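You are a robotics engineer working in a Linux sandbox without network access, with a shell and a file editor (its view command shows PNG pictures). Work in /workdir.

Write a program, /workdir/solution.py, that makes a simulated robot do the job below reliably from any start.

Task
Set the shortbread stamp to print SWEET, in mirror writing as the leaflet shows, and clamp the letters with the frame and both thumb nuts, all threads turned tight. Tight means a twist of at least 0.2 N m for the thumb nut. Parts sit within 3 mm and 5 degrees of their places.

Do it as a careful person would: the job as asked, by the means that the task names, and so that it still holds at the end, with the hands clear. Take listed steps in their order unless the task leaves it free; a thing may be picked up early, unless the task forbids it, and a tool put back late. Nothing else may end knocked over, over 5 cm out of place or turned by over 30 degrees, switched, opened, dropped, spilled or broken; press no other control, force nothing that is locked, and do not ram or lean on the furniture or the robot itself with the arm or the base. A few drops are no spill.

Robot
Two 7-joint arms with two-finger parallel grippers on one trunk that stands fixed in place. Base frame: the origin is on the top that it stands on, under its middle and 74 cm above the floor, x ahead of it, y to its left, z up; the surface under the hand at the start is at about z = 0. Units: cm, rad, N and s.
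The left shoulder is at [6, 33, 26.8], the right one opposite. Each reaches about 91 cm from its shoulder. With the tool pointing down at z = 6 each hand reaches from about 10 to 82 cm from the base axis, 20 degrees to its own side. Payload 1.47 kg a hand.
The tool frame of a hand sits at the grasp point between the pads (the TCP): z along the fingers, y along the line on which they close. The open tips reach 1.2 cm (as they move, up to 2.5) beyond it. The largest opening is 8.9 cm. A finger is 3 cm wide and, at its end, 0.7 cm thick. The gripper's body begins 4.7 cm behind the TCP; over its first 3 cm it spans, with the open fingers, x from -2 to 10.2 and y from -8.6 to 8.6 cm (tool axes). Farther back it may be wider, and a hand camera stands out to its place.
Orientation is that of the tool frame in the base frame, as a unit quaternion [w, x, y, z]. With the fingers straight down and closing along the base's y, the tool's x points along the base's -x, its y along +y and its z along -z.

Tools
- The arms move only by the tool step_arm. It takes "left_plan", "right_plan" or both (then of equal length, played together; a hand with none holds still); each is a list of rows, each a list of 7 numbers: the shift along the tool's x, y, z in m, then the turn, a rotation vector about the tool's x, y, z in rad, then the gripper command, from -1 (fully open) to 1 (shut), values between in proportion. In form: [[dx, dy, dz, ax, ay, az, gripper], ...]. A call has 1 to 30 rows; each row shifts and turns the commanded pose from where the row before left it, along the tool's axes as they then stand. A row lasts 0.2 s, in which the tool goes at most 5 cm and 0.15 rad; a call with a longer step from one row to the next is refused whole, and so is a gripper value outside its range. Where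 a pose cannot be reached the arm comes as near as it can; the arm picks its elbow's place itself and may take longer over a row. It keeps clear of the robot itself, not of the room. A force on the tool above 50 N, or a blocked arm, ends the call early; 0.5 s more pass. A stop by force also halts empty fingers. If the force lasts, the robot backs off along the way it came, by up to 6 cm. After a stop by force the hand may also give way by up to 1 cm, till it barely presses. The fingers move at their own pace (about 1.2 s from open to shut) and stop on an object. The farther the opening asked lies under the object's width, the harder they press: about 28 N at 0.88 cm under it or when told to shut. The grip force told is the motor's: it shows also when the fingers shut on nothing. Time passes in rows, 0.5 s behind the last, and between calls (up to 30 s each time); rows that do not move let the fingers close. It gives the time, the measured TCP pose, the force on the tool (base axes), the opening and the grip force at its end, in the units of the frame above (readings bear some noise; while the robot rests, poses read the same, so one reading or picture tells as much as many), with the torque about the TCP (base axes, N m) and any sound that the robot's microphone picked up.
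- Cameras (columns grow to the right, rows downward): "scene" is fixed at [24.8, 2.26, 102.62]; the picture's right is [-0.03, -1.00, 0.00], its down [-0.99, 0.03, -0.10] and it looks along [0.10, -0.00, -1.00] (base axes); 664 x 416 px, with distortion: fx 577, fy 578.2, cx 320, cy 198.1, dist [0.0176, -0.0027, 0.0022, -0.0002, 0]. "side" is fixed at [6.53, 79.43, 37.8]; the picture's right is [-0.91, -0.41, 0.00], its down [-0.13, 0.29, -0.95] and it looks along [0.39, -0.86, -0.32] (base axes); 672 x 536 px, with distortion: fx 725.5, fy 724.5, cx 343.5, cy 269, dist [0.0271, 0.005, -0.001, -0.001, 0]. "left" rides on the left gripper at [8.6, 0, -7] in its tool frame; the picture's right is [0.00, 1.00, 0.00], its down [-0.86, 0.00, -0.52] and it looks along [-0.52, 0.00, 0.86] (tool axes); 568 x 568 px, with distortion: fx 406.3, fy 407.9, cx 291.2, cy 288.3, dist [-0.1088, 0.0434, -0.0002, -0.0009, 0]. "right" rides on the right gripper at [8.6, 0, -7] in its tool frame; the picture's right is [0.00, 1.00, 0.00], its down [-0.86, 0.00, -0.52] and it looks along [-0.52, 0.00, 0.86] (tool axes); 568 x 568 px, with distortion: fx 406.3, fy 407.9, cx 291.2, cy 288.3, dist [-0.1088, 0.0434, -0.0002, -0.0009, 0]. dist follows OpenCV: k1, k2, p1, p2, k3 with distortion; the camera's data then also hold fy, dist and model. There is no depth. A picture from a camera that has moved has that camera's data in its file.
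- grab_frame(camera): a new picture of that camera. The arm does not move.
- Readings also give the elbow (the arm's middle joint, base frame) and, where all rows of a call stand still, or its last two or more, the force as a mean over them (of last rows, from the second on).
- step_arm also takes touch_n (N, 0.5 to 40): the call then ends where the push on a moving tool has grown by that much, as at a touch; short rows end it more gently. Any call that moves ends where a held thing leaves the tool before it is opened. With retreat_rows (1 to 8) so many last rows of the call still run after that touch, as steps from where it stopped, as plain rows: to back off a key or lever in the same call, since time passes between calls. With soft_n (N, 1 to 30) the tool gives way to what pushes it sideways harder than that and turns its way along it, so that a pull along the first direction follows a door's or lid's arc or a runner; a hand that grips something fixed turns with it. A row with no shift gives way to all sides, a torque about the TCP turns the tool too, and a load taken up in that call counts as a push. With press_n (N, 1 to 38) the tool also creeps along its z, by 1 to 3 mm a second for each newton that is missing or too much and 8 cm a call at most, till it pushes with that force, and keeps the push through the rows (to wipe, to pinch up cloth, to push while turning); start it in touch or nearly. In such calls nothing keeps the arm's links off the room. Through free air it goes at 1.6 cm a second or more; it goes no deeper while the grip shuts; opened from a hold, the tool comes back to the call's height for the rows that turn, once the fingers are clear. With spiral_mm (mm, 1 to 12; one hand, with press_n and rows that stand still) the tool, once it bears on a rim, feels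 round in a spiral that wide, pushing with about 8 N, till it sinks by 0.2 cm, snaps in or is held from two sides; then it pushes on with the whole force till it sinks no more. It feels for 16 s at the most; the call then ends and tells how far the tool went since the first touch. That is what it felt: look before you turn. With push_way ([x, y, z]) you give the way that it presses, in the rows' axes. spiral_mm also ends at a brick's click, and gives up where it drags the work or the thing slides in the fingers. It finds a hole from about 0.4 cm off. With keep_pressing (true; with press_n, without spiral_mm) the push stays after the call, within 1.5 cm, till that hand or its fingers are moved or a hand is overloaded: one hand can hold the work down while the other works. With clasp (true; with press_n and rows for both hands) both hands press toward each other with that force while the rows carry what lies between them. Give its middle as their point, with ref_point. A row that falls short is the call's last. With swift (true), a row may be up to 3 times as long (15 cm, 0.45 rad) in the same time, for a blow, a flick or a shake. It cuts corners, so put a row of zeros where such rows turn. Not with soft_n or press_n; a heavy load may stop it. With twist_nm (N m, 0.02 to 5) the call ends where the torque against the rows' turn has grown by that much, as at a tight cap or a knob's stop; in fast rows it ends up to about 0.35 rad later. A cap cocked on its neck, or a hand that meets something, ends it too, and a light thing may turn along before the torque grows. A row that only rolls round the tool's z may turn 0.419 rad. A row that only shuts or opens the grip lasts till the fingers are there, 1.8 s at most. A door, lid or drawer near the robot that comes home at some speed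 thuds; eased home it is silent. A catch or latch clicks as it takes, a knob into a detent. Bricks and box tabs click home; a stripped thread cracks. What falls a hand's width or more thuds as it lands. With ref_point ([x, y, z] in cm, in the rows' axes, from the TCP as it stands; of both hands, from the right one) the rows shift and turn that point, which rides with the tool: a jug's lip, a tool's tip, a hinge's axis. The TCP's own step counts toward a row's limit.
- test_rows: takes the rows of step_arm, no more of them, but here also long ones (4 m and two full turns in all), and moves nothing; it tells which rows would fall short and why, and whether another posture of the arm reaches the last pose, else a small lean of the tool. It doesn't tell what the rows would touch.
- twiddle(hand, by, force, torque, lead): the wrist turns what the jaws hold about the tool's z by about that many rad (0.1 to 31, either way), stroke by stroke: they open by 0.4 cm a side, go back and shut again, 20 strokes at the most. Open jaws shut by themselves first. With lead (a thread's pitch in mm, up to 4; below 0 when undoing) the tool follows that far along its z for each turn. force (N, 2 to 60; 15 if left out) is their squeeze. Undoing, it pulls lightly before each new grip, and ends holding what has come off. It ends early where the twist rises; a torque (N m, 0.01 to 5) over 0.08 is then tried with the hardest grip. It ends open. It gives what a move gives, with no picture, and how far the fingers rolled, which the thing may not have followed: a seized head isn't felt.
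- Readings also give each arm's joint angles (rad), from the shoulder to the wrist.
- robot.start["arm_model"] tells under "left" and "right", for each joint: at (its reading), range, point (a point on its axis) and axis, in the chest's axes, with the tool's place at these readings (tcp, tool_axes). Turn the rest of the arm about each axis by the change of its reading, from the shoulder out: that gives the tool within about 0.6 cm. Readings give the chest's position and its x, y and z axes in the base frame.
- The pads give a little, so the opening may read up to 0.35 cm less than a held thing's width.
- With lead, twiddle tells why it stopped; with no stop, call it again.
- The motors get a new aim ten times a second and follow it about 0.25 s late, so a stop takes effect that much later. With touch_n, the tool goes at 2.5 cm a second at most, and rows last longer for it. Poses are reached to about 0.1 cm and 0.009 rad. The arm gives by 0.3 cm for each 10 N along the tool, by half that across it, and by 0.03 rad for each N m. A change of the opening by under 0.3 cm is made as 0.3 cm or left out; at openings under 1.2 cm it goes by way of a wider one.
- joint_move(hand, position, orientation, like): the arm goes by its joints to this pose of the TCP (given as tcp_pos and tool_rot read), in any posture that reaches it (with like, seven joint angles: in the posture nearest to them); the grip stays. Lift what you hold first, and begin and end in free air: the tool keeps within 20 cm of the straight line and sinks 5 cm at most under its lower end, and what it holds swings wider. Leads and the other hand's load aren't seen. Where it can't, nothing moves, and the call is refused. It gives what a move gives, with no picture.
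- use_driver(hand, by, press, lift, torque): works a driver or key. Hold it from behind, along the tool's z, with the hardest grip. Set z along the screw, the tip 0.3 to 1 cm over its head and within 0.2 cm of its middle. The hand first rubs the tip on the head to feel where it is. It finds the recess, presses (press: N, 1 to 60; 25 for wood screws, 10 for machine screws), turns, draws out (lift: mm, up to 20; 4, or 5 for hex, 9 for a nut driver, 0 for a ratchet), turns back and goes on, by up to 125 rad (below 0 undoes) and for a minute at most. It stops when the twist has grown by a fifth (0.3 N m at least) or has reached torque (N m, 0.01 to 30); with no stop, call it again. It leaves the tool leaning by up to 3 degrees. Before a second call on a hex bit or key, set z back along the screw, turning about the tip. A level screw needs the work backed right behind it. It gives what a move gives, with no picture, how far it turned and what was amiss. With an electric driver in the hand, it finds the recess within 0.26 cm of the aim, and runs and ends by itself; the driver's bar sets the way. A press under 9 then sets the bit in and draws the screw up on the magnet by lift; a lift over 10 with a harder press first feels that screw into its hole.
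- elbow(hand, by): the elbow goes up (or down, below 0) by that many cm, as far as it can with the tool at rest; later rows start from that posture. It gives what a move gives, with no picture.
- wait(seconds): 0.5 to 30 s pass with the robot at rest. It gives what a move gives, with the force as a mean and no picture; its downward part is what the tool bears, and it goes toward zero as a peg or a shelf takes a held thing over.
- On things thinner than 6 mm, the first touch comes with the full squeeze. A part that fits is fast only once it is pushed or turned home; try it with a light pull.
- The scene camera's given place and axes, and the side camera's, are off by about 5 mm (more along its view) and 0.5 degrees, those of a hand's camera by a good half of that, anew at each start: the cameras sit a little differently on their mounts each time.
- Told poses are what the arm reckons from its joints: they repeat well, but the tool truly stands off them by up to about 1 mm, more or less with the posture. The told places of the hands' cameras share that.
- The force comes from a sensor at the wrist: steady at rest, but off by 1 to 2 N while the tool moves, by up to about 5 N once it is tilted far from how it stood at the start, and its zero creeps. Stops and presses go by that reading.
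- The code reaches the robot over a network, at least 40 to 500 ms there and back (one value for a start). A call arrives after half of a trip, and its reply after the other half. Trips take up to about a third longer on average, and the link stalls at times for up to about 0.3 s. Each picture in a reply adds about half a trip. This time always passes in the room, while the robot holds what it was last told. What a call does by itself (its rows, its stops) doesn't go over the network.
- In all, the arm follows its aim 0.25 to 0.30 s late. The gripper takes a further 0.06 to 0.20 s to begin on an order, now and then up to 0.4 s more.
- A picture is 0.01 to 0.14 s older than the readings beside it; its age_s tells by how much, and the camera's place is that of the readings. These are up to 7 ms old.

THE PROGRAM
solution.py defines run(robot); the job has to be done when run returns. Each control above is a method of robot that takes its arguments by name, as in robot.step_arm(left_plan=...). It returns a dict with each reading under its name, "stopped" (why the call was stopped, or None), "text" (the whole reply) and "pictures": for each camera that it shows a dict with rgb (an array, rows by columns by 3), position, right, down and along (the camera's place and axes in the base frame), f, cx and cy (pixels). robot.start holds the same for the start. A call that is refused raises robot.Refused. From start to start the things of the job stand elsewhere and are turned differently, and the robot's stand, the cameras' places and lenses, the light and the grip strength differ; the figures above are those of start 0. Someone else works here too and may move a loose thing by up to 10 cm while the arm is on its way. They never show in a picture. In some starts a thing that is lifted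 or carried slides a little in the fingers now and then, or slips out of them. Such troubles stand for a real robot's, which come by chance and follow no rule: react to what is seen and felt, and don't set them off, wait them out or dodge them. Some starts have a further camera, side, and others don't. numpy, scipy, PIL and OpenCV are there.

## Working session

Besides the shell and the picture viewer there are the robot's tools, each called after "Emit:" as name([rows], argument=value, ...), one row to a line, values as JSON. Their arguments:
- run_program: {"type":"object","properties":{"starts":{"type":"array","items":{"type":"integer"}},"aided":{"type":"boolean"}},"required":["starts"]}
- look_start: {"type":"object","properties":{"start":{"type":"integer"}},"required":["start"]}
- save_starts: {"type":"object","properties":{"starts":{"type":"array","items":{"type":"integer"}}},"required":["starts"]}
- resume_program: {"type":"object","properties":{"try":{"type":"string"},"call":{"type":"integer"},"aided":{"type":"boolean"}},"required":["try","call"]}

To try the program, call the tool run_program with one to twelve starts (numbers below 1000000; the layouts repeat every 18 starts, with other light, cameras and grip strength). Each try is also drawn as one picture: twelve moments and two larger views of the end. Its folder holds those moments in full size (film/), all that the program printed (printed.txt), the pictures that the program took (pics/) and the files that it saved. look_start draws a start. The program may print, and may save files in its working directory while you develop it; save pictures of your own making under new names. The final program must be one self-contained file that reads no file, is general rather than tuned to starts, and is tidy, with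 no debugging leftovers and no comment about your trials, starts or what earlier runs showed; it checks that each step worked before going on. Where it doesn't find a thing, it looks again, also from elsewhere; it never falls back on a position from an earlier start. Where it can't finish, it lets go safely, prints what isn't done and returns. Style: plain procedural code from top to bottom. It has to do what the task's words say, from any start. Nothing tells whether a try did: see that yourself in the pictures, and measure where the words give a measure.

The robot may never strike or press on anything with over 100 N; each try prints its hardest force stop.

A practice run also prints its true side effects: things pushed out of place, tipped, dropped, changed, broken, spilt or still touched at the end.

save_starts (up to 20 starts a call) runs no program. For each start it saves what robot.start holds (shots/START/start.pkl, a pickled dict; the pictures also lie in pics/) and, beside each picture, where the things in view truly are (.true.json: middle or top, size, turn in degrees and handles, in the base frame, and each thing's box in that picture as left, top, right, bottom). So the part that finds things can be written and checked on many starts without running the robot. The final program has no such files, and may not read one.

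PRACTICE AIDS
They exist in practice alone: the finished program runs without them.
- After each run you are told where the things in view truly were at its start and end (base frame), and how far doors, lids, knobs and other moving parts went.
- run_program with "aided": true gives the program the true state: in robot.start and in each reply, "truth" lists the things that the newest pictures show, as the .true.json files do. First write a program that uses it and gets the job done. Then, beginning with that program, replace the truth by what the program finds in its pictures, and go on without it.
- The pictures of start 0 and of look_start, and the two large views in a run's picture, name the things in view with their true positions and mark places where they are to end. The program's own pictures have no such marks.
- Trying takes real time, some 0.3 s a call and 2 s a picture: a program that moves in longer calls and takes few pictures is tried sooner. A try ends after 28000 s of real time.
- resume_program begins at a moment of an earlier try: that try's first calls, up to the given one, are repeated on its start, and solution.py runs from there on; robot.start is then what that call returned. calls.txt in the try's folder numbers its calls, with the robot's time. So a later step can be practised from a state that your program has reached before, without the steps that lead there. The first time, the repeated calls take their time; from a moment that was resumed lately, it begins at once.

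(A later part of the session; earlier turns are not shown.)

Emit:
run_program(starts=[0], aided=true)

```text
start 0: the program ran to its end; ended at 28 s after 25 calls; force stops 0; side effects: none; picture: runs/003_start0/film.png
truly, at the start (base frame, cm): stamp block middle [47.1, -1.6, 2.8], turned -97.0 degrees; red letter tile middle [32.5, 11.2, 1.4], turned -153.0 degrees; blue letter tile middle [45.6, 14.6, 2.2], turned -26.0 degrees; yellow letter tile middle [42.7, 34.6, 1.4], turned 113.0 degrees; yellow letter tile middle [38.6, 22.3, 2.2], turned -153.0 degrees; green letter tile middle [35.1, 11.6, 0.8], turned -12.0 degrees; letter frame middle [50.0, -22.4, 2.3], turned -90.0 degrees; thumb nut middle [42.0, -22.8, 1.4], turned 29.0 degrees; thumb nut middle [35.9, -30.9, 0.6], turned -123.0 degrees; purple letter tile middle [49.7, 22.6, 2.2], turned 0.0 degrees; orange letter tile middle [41.2, 28.1, 2.2], turned -90.0 degrees; stamp leaflet middle [63.4, -0.9, 13.3], turned -90.0 degrees; teal work board middle [45.7, -0.9, 1.0], turned -90.0 degrees
truly, at the end (base frame, cm): stamp block middle [47.1, -1.6, 2.8], turned -97.0 degrees; red letter tile middle [32.5, 11.2, 1.4], turned -153.0 degrees; blue letter tile middle [45.6, 14.6, 2.2], turned -26.0 degrees; yellow letter tile middle [42.7, 34.6, 1.4], turned 113.0 degrees; yellow letter tile middle [38.6, 22.3, 2.2], turned -153.0 degrees; green letter tile middle [35.1, 11.6, 0.8], turned -12.0 degrees; letter frame middle [50.0, -22.4, 2.3], turned -90.0 degrees; thumb nut middle [42.0, -22.8, 1.4], turned 29.0 degrees; thumb nut middle [35.9, -30.9, 0.6], turned -123.0 degrees; orange letter tile middle [41.2, 28.1, 2.2], turned -90.0 degrees; purple letter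 tile middle [49.7, 22.6, 2.2], turned 0.0 degrees; teal work board middle [45.7, -0.9, 1.0], turned -90.0 degrees; stamp leaflet middle [63.4, -0.9, 13.3], turned -90.0 degrees
0, -0.001]
left_wrist_force: [-0.1, -0.1, 0.0]
left_ft_torque: [0.01, -0.01, 0.0]
left_finger_gap: 8.88
left_grasp_force: 0.0
left_joint angles: [0.894, -0.117, -0.684, 2.667, -0.134, 0.572, -2.812]
left_elbow: [8.99, 34.59, 56.36]
right_tcp_pos: [42.0, -21.87, 4.96]
right_tool_rot: [0.001, 0.0, 1.0, 0.0]
right_wrist_force: [0.0, -0.1, -0.4]
right_ft_torque: [0.01, 0.0, -0.01]
right_finger_gap: 8.88
right_grasp_force: 0.0
right_joint angles: [1.164, 0.075, -0.85, 2.587, 0.115, 0.508, -2.927]
right_elbow: [11.9, -29.39, 55.78]
right joints allow a turn about the tool's z of: [6.283, 0.0]
chest position: [0.02, 0.02, 26.81]
chest axes: [[1.0, 0.0, 0.0], [0.0, 1.0, 0.0], [0.0, 0.0, 1.0]]
['stopped', 'text', 'taken', 'truth', 'pictures'] taken
[{'name': 'stamp block', 'centre': [47.1, -1.6, 2.8], 'size': [19.0, 5.0, 3.9], 'yaw': -97.0, 'tilt': 0, 'foot_top_z': [0.8, 4.7]}, {'name': 'red letter tile', 'centre': [32.5, 11.2, 1.4], 'size': [1.6, 2.4, 2.8], 'yaw': -153.0, 'tilt': 0, 'foot_top_z': [0.0, 2.8]}, {'name': 'blue letter tile', 'centre': [45.6, 14.6, 2.2], 'size': [1.6, 2.4, 2.8], 'yaw': -26.0, 'tilt': 0, 'foot_top_z': [0.8, 3.6]}, {'name': 'yellow letter tile', 'centre': [42.7, 34.6, 1.4], 'size': [1.6, 2.4, 2.8], 'yaw': 113.0, 'tilt': 0, 'foot_top_z': [0.0, 2.8]}, {'name': 'yellow letter tile', 'centre': [38.6, 22.3, 2.2], 'size': [1.6, 2.4, 2.8], 'yaw': -153.0, 'tilt': 0, 'foot_top_z': [0.8, 3.6]}, {'name': 'green letter tile', 'centre': [35.1, 11.6, 0.8], 'size': [1.6, 2.4, 2.8], 'yaw': -12.0, 'tilt': 90, 'foot_top_z': [0.0, 1.6]}, {'name': 'letter frame', 'centre': [50.0, -22.4, 2.3], 'size':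 [19.0, 4.4, 0.5], 'yaw': -90.0, 'tilt': 0, 'foot_top_z': [2.0, 2.5]}, {'name': 'thumb nut', 'centre': [42.0, -22.8, 1.4], 'size': [2.6, 2.4, 1.1], 'yaw': 29.0, 'tilt': 0, 'foot_top_z': [0.8, 1.9]}, {'name': 'thumb nut', 'centre': [35.9, -30.9, 0.6], 'size': [2.6, 2.4, 1.1], 'yaw': -123.0, 'tilt': 0, 'foot_top_z': [0.0, 1.1]}, {'name': 'orange letter tile', 'centre': [41.2, 28.1, 2.2], 'size': [1.6, 2.4, 2.8], 'yaw': -90.0, 'tilt': 0, 'foot_top_z': [0.8, 3.6]}, {'name': 'purple letter tile', 'centre': [49.7, 22.6, 2.2], 'size': [1.6, 2.4, 2.8], 'yaw': 0.0, 'tilt': 0, 'foot_top_z': [0.8, 3.6]}, {'name': 'teal work board', 'centre': [45.7, -0.9, 1.0], 'size': [66.0, 16.0, 2.0], 'yaw': -90.0, 'tilt': 0, 'foot_top_z': [0.0, 2.0]}, {'name': 'stamp leaflet', 'centre': [63.4, -0.9, 13.3], 'size': [42.0, 19.3, 26.5], 'yaw': -90.0, 'tilt': 0, 'foot_top_z': [0.0, 26.5]}]
```

```bash
cd /workdir && ls runs/003_start0 runs/003_start0/pics runs/003_start0/film && cat runs/003_start0/calls.txt | head -30 && cut -c1-700 runs/003_start0/printed.txt | head -50
```

```text
runs/003_start0:
calls.txt
film
film.png
pics
printed.txt
solution.py

runs/003_start0/film:
00_0s.png
01_0s.png
02_6s.png
03_6s.png
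04_12s.png
05_12s.png
06_19s.png
07_19s.png
08_26s.png
09_26s.png
10_28s.png
11_28s.png

runs/003_start0/pics:
000_left.json
000_left.png
000_right.json
000_right.png
000_scene.json
000_scene.png
000_side.json
000_side.png
003_left.json
003_left.png
006_left.json
006_left.png
008_left.json
008_left.png
010_left.json
010_left.png
013_left.json
013_left.png
015_left.json
015_left.png
017_left.json
017_left.png
020_left.json
020_left.png
022_left.json
022_left.png
024_left.json
024_left.png
027_right.json
027_right.png
029_right.json
029_right.png
1 2.2 s step_arm
2 4.0 s step_arm
3 4.2 s grab_frame
4 5.8 s step_arm
5 6.1 s grab_frame
6 8.1 s step_arm
7 8.3 s grab_frame
8 10.0 s step_arm
9 10.2 s grab_frame
10 12.3 s step_arm
11 12.6 s grab_frame
12 14.0 s step_arm
13 14.2 s grab_frame
14 16.7 s step_arm
15 16.9 s grab_frame
16 19.0 s step_arm
17 19.3 s grab_frame
18 21.0 s step_arm
19 21.2 s grab_frame
20 23.2 s step_arm
21 23.4 s grab_frame
22 26.2 s step_arm
23 26.5 s grab_frame
24 28.1 s step_arm
25 28.3 s grab_frame
['Refused', 'start']
[{'name': 'stamp block', 'centre': [47.1, -1.6, 2.8], 'size': [19.0, 5.0, 3.9], 'yaw': -97.0, 'tilt': 0, 'foot_top_z': [0.8, 4.7]}, {'name': 'red letter tile', 'centre': [32.5, 11.2, 1.4], 'size': [1.6, 2.4, 2.8], 'yaw': -153.0, 'tilt': 0, 'foot_top_z': [0.0, 2.8]}, {'name': 'blue letter tile', 'centre': [45.6, 14.6, 2.2], 'size': [1.6, 2.4, 2.8], 'yaw': -26.0, 'tilt': 0, 'foot_top_z': [0.8, 3.6]}, {'name': 'yellow letter tile', 'centre': [42.7, 34.6, 1.4], 'size': [1.6, 2.4, 2.8], 'yaw': 113.0, 'tilt': 0, 'foot_top_z': [0.0, 2.8]}, {'name': 'yellow letter tile', 'centre': [38.6, 22.3, 2.2], 'size': [1.6, 2.4, 2.8], 'yaw': -153.0, 'tilt': 0, 'foot_top_z': [0.8, 3.6]}, {'name': 'green letter 
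1.5913541316986084 ['stopped', 'text', 'clock', 'left_tcp_pos', 'left_tool_rot', 'left_wrist_force', 'left_ft_torque', 'left_finger_gap', 'left_grasp_force', 'left_joint angles', 'left_elbow', 'right_tcp_pos', 'right_tool_rot', 'right_wrist_force', 'right_ft_torque', 'right_finger_gap', 'right_grasp_force', 'right_joint angles', 'right_elbow', "right joints allow a turn about the tool's z of", 'chest position', 'chest axes', 'truth', 'pictures'] []
clock: 2.2
left_tcp_pos: [44.41, 13.04, 26.32]
left_tool_rot: [0.0, 0.001, 1.0, 0.0]
left_wrist_force: [0.1, -0.1, 0.0]
left_ft_torque: [0.01, 0.01, 0.0]
left_finger_gap: 8.88
left_grasp_force: 0.0
left_joint angles: [0.745, -0.148, -0.25, 2.096, -0.04, 1.19, -2.63]
left_elbow: [7.41, 33.49, 56.49]
right_tcp_pos: [35.91, -35.03, 29.98]
right_tool_rot: [0.0, 0.0, 1.0, 0.002]
right_wrist_force: [0.1, -0.1, 0.1]
right_ft_torque: [0.01, 0.02, 0.01]
right_finger_gap: 8.88
right_grasp_force: 0.1
right_joint angles: [0.791, -0.798, -0.6, 2.361, -0.415, 1.489, -2.763]
right_elbow: [-4.51, -47.78, 50.41]
right joints allow a turn about the tool's z of: [6.283, -1.396]
chest position: [0.02, 0.02, 26.81]
chest axes: [[1.0, 0.0, 0.0], [0.0, 1.0, 0.0], [0.0, 0.0, 1.0]]
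1.3228530883789062 ['stopped', 'text', 'clock', 'left_tcp_pos', 'left_tool_rot', 'left_wrist_force', 'left_ft_torque', 'left_finger_gap', 'left_grasp_force', 'left_joint angles', 'left_elbow', 'right_tcp_pos', 'right_tool_rot', 'right_wrist_force', 'right_ft_torque', 'right_finger_gap', 'right_grasp_force', 'right_joint angles', 'right_elbow', "left joints allow a turn about the tool's z of", 'chest position', 'chest axes', 'truth', 'pictures'] []
clock: 4.0
left_tcp_pos: [47.93, 11.06, 15.98]
left_tool_rot: [-0.175, 0.0, 0.985, 0.0]
left_wrist_force: [-0.1, -0.1, -0.1]
left_ft_torque: [0.01, 0.0, -0.01]
left_finger_gap: 8.88
left_grasp_force: 0.0
left_joint angles: [0.653, 0.344, -0.271, 1.782, 0.223, 1.365, -2.843]
left_elbow: [18.51, 25.21, 52.71]
right_tcp_pos: [35.94, -35.0, 30.0]
right_tool_rot: [0.0, 0.0, 1.0, 0.0]
right_wrist_force: [-0.1, 0.2, -0.1]
right_ft_torque: [-0.03, -0.02, 0.01]
right_finger_gap: 8.88
right_grasp_force: 0.1
right_joint angles: [0.791, -0.796, -0.599, 2.361, -0.415, 1.489, -2.761]
right_elbow: [-4.51, -47.78, 50.41]
left joints allow a turn about the tool's z of: [0.175, -6.283]
chest position: [0.02, 0.02, 26.81]
chest axes: [[1.0, 0.0, 0.0], [0.0, 1.0, 0.0], [0.0, 0.0, 1.0]]
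['stopped', 'text', 'taken', 'truth', 'pictures'] taken
[{'name': 'stamp block', 'centre': [47.1, -1.6, 2.8], 'size': [19.0, 5.0, 3.9], 'yaw': -97.0, 'tilt': 0, 'foot_top_z': [0.8, 4.7]}, {'name': 'red letter tile', 'centre': [32.5, 11.2, 1.4], 'size': [1.6, 2.4, 2.8], 'yaw': -153.0, 'tilt': 0, 'foot_top_z': [0.0, 2.8]}, {'name': 'blue letter tile', 'centre': [45.6, 14.6, 2.2], 'size': [1.6, 2.4, 2.8], 'yaw': -26.0, 'tilt': 0, 'foot_top_z': [0.8, 3.6]}, {'name': 'yellow letter tile', 'centre': [42.7, 34.6, 1.4], 'size': [1.6, 2.4, 2.8], 'yaw': 113.0, 'tilt': 0, 'foot_top_z': [0.0, 2.8]}, {'name': 'yellow letter tile', 'centre': [38.6, 22.3, 2.2], 'size': [1.6, 2.4, 2.8], 'yaw': -153.0, 'tilt': 0, 'foot_top_z': [0.8, 3.6]}, {'name': 'green letter 
1.22037935256958 ['stopped', 'text', 'clock', 'left_tcp_pos', 'left_tool_rot', 'left_wrist_force', 'left_ft_torque', 'left_finger_gap', 'left_grasp_force', 'left_joint angles', 'left_elbow', 'right_tcp_pos', 'right_tool_rot', 'right_wrist_force', 'right_ft_torque', 'right_finger_gap', 'right_grasp_force', 'right_joint angles', 'right_elbow', "left joints allow a turn about the tool's z of", 'chest position', 'chest axes', 'truth', 'pictures'] []
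clock: 5.8
left_tcp_pos: [53.01, 10.93, 23.97]
left_tool_rot: [-0.175, 0.001, 0.985, 0.0]
```

View /workdir/runs/003_start0/film.png

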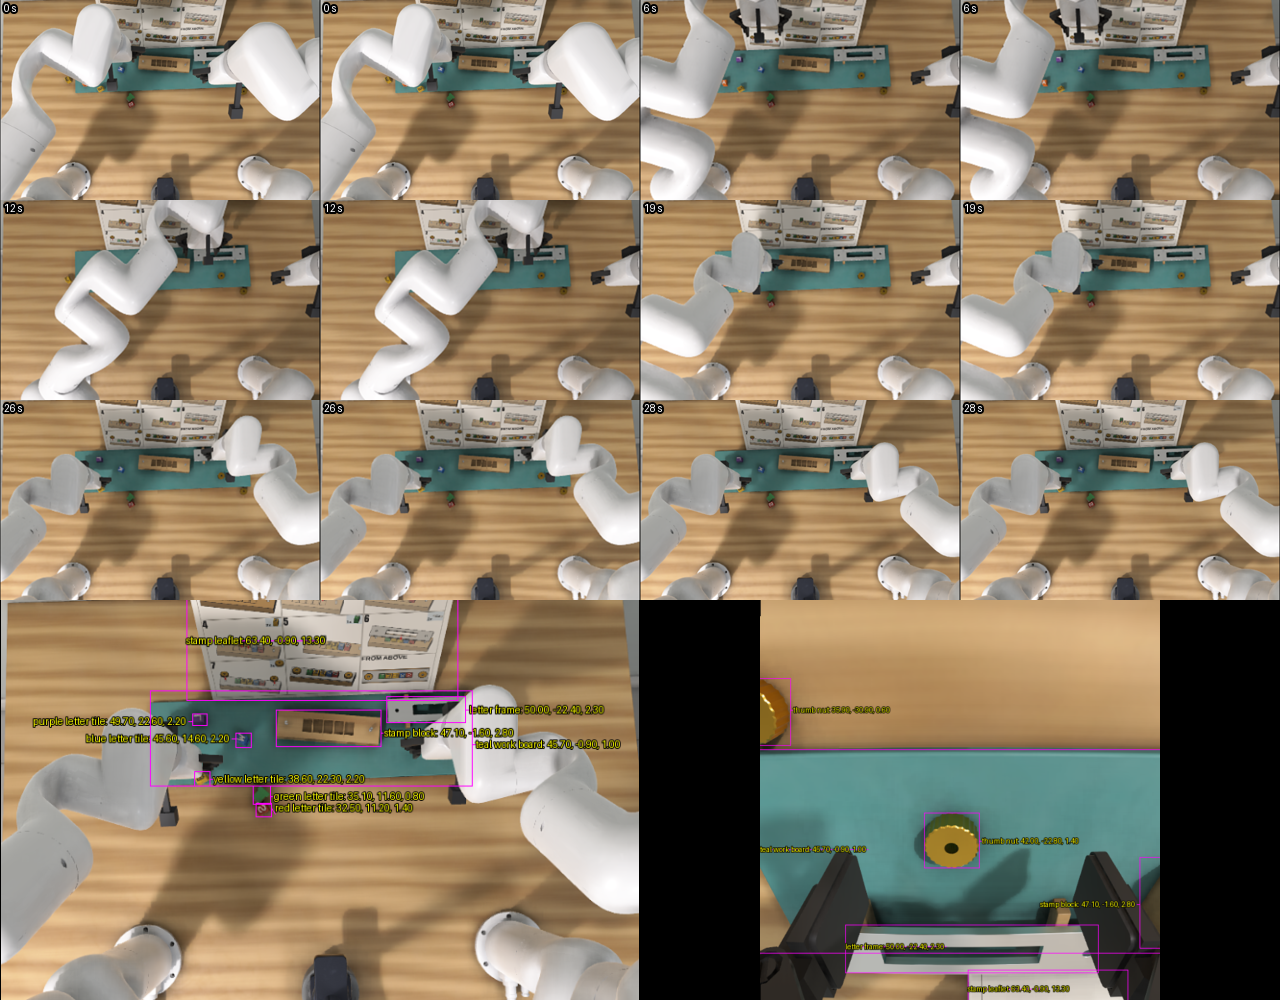

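```bash
cd /workdir && cat > dev/mont.py <<'E'
import cv2,numpy as np,sys
def mont(files,out,cols=3,rot=False,scale=1,crop=None,label=True):
    ims=[]
    for f in files:
        im=cv2.imread(f) if isinstance(f,str) else f
        if crop: im=im[crop[1]:crop[3],crop[0]:crop[2]]
        if rot: im=im[::-1,::-1].copy()
        im=cv2.resize(im,None,fx=scale,fy=scale,interpolation=cv2.INTER_CUBIC if scale>=1 else cv2.INTER_AREA)
        if label and isinstance(f,str): cv2.putText(im,f.split('/')[-1][:-4],(5,16),0,0.5,(0,0,255),1)
        ims.append(im)
    h=max(i.shape[0] for i in ims);w=max(i.shape[1] for i in ims)
    ims=[cv2.copyMakeBorder(i,0,h-i.shape[0],0,w-i.shape[1],cv2.BORDER_CONSTANT) for i in ims]
    while len(ims)%cols: ims.append(np.zeros_like(ims[0]))
    cv2.imwrite(out,np.vstack([np.hstack(ims[i:i+cols]) for i in range(0,len(ims),cols)]))
E
python3 -c "
import sys;sys.path.insert(0,'dev')
from mont import mont
d='runs/003_start0/pics/'
mont([d+n+'_left.png' for n in ('006','010','015','003','008','013')],'dev/m1.png',rot=True,scale=1.15)
mont([d+n+'.png' for n in ('017_left','020_left','022_left','024_left','027_right','029_right')],'dev/m2.png',rot=True,scale=1.15)
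"
```

```text
(no output)
```

View /workdir/dev/m1.png

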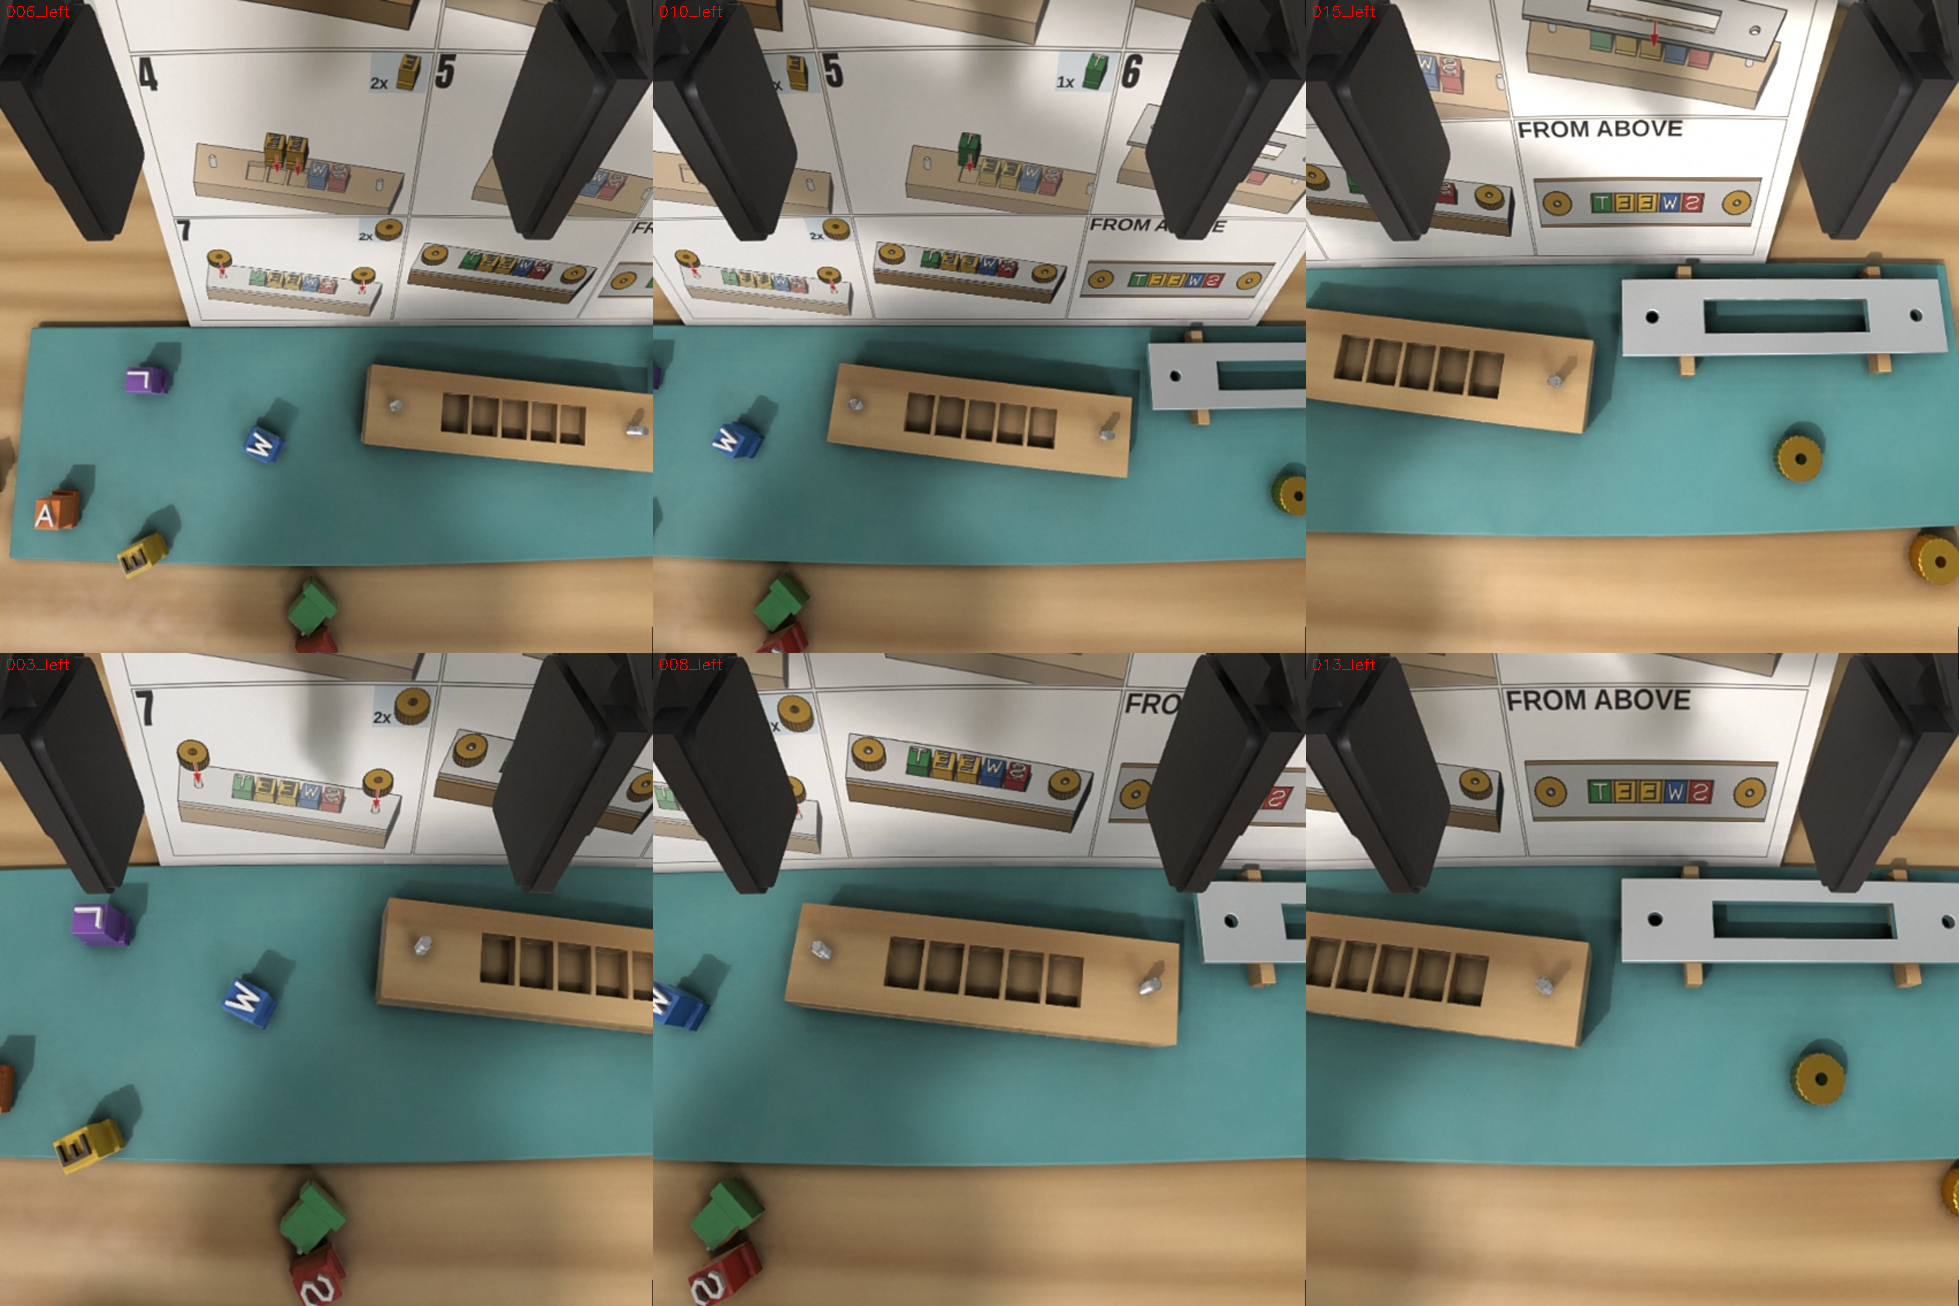

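View /workdir/dev/m2.png

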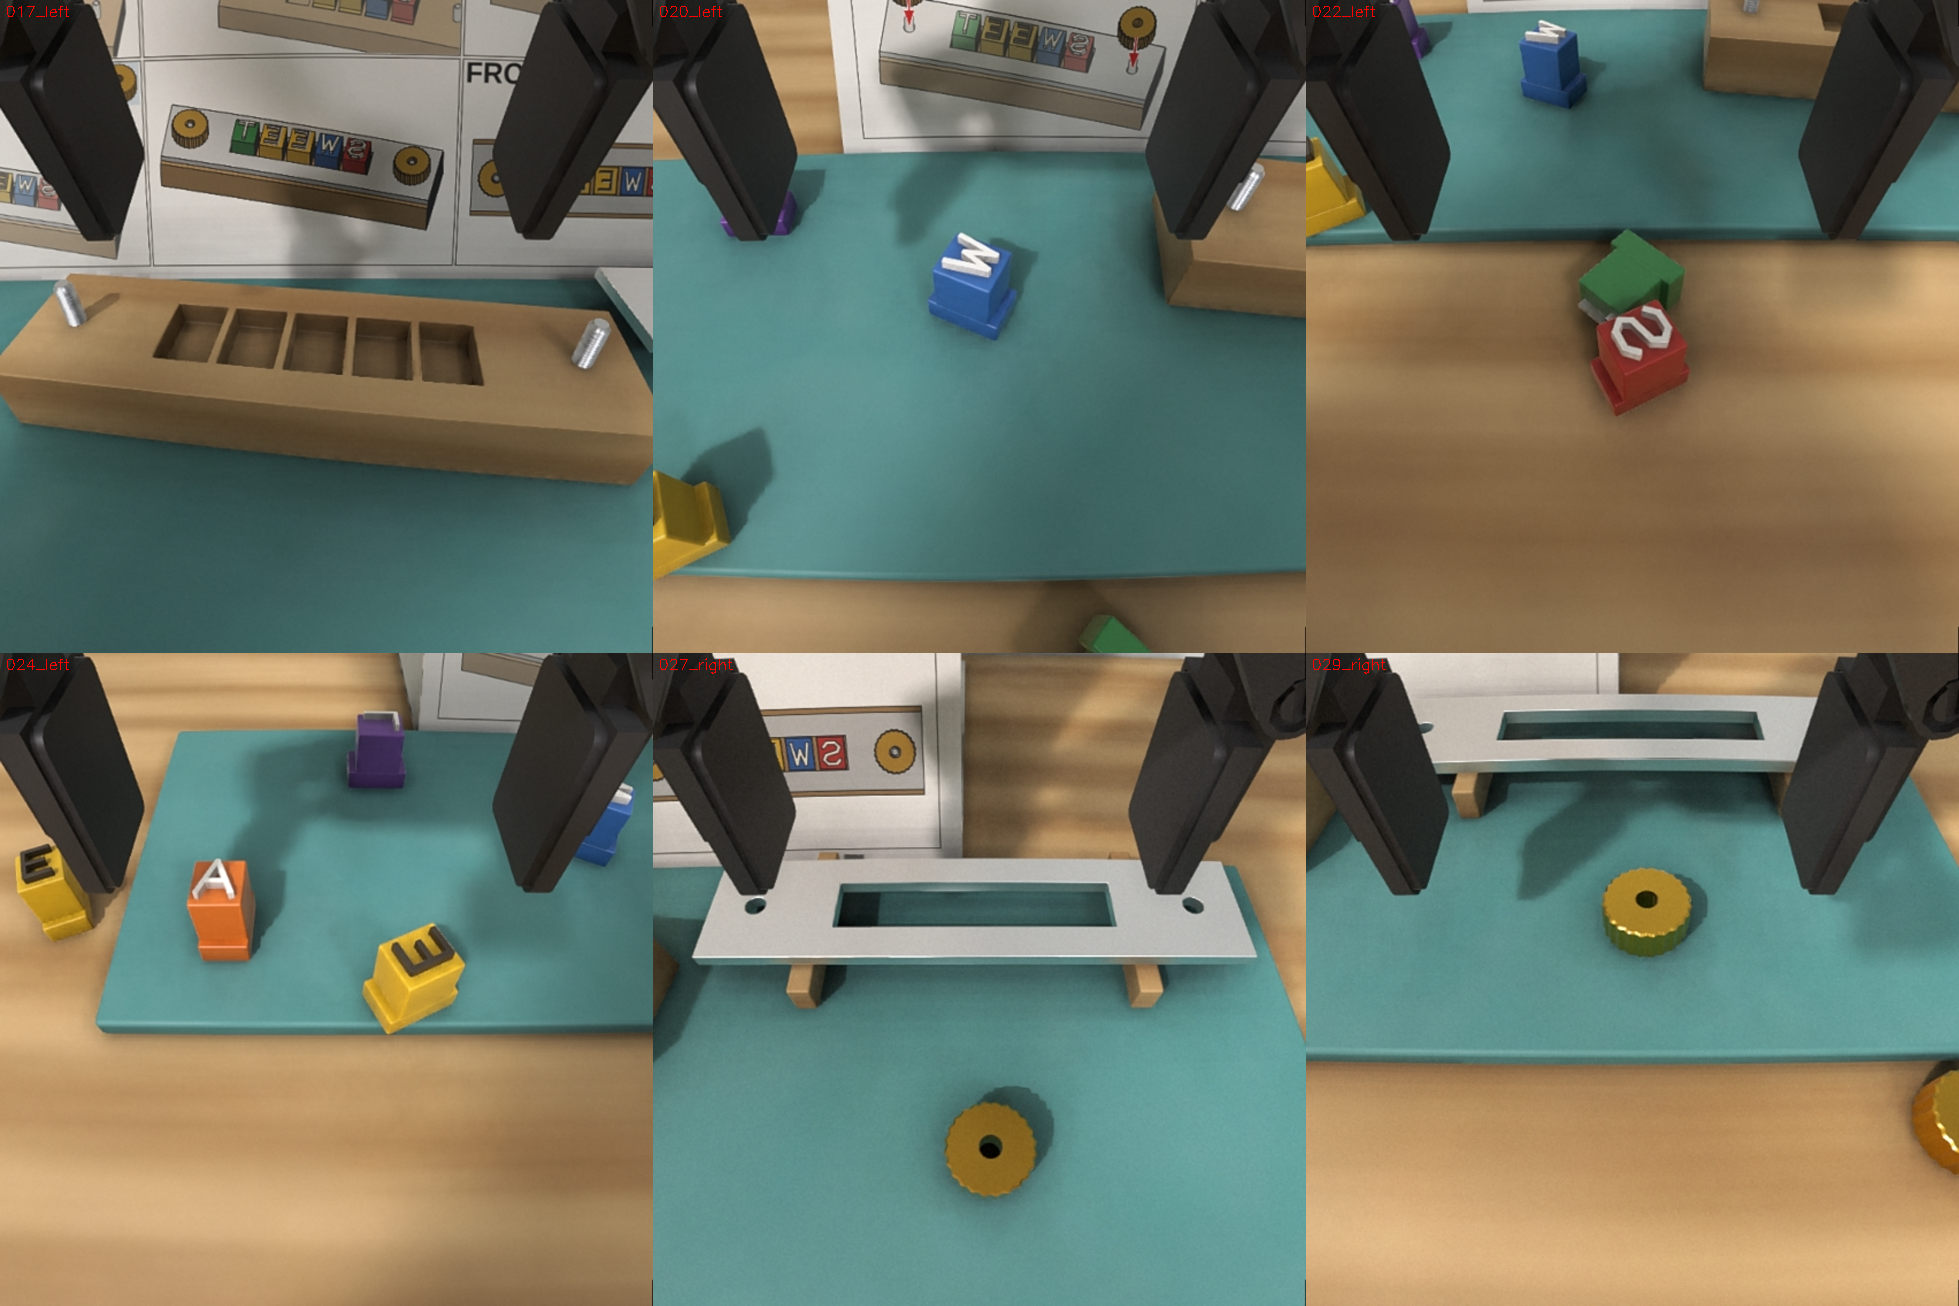

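```bash
cd /workdir && cat > dev/cam.py <<'E'
import numpy as np,cv2,json
def load(path):
    p=json.load(open(path+'.json'))
    p['rgb']=cv2.imread(path+'.png')[:,:,::-1].copy()
    for k in('position','right','down','along','dist'): p[k]=np.array(p[k],float)
    return p
def proj(p,X):
    R=np.array([p['right'],p['down'],p['along']])
    c=(X-p['position'])@R.T
    x=c[...,0]/c[...,2];y=c[...,1]/c[...,2]
    k1,k2,p1,p2,k3=p['dist'];r=x*x+y*y;g=1+r*(k1+r*(k2+r*k3))
    return np.stack([p['f']*(x*g+2*p1*x*y+p2*(r+2*x*x))+p['cx'],p['fy']*(y*g+p1*(r+2*y*y)+2*p2*x*y)+p['cy']],-1)
def rect(p,c,yaw,w,h,s):
    a=np.radians(yaw);ex=np.array([np.cos(a),np.sin(a),0]);ey=np.array([-np.sin(a),np.cos(a),0])
    u,v=np.meshgrid((np.arange(int(w*s))+.5)/s-w/2,h/2-(np.arange(int(h*s))+.5)/s)
    m=proj(p,np.array(c)+u[...,None]*ex+v[...,None]*ey).astype(np.float32)
    return cv2.remap(p['rgb'],m[...,0],m[...,1],cv2.INTER_CUBIC)[:,:,::-1].copy()
E
python3 -c "
import sys;sys.path.insert(0,'dev')
from cam import *
from mont import mont
d='runs/003_start0/pics/'
a=rect(load(d+'008_left'),[47.1,-1.6,3.0],-97,22,7,80)
b=rect(load(d+'017_left'),[47.1,-1.6,3.0],-97,22,7,80)
c=rect(load(d+'027_right'),[50,-22.4,2.5],-90,22,7,80)
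cv2.imwrite('dev/m1.png',np.vstack([a,b,c]))
def cr(n,x,y,r=60):
    im=cv2.imread(d+n+'.png')[::-1,::-1]; x=int(x/1.15);y=int(y/1.15);x=max(x,r);y=max(y,r); return im[y-r:y+r,x-r:x+r]
mont([cr('020_left',972-653,285),cr('022_left',1640-1306,350),cr('022_left',1640-1306,285),cr('024_left',415,975-653),cr('024_left',220,905-653),cr('024_left',378,750-653),cr('029_right',1647-1306,910-653),cr('017_left',585,345),cr('017_left',430,350),cr('022_left',1552-1306,65),cr('027_right',990-653,1148-653),cr('027_right',1160-653,920-653)],'dev/m2.png',cols=4,scale=4)
"
```

```text
(no output)
```

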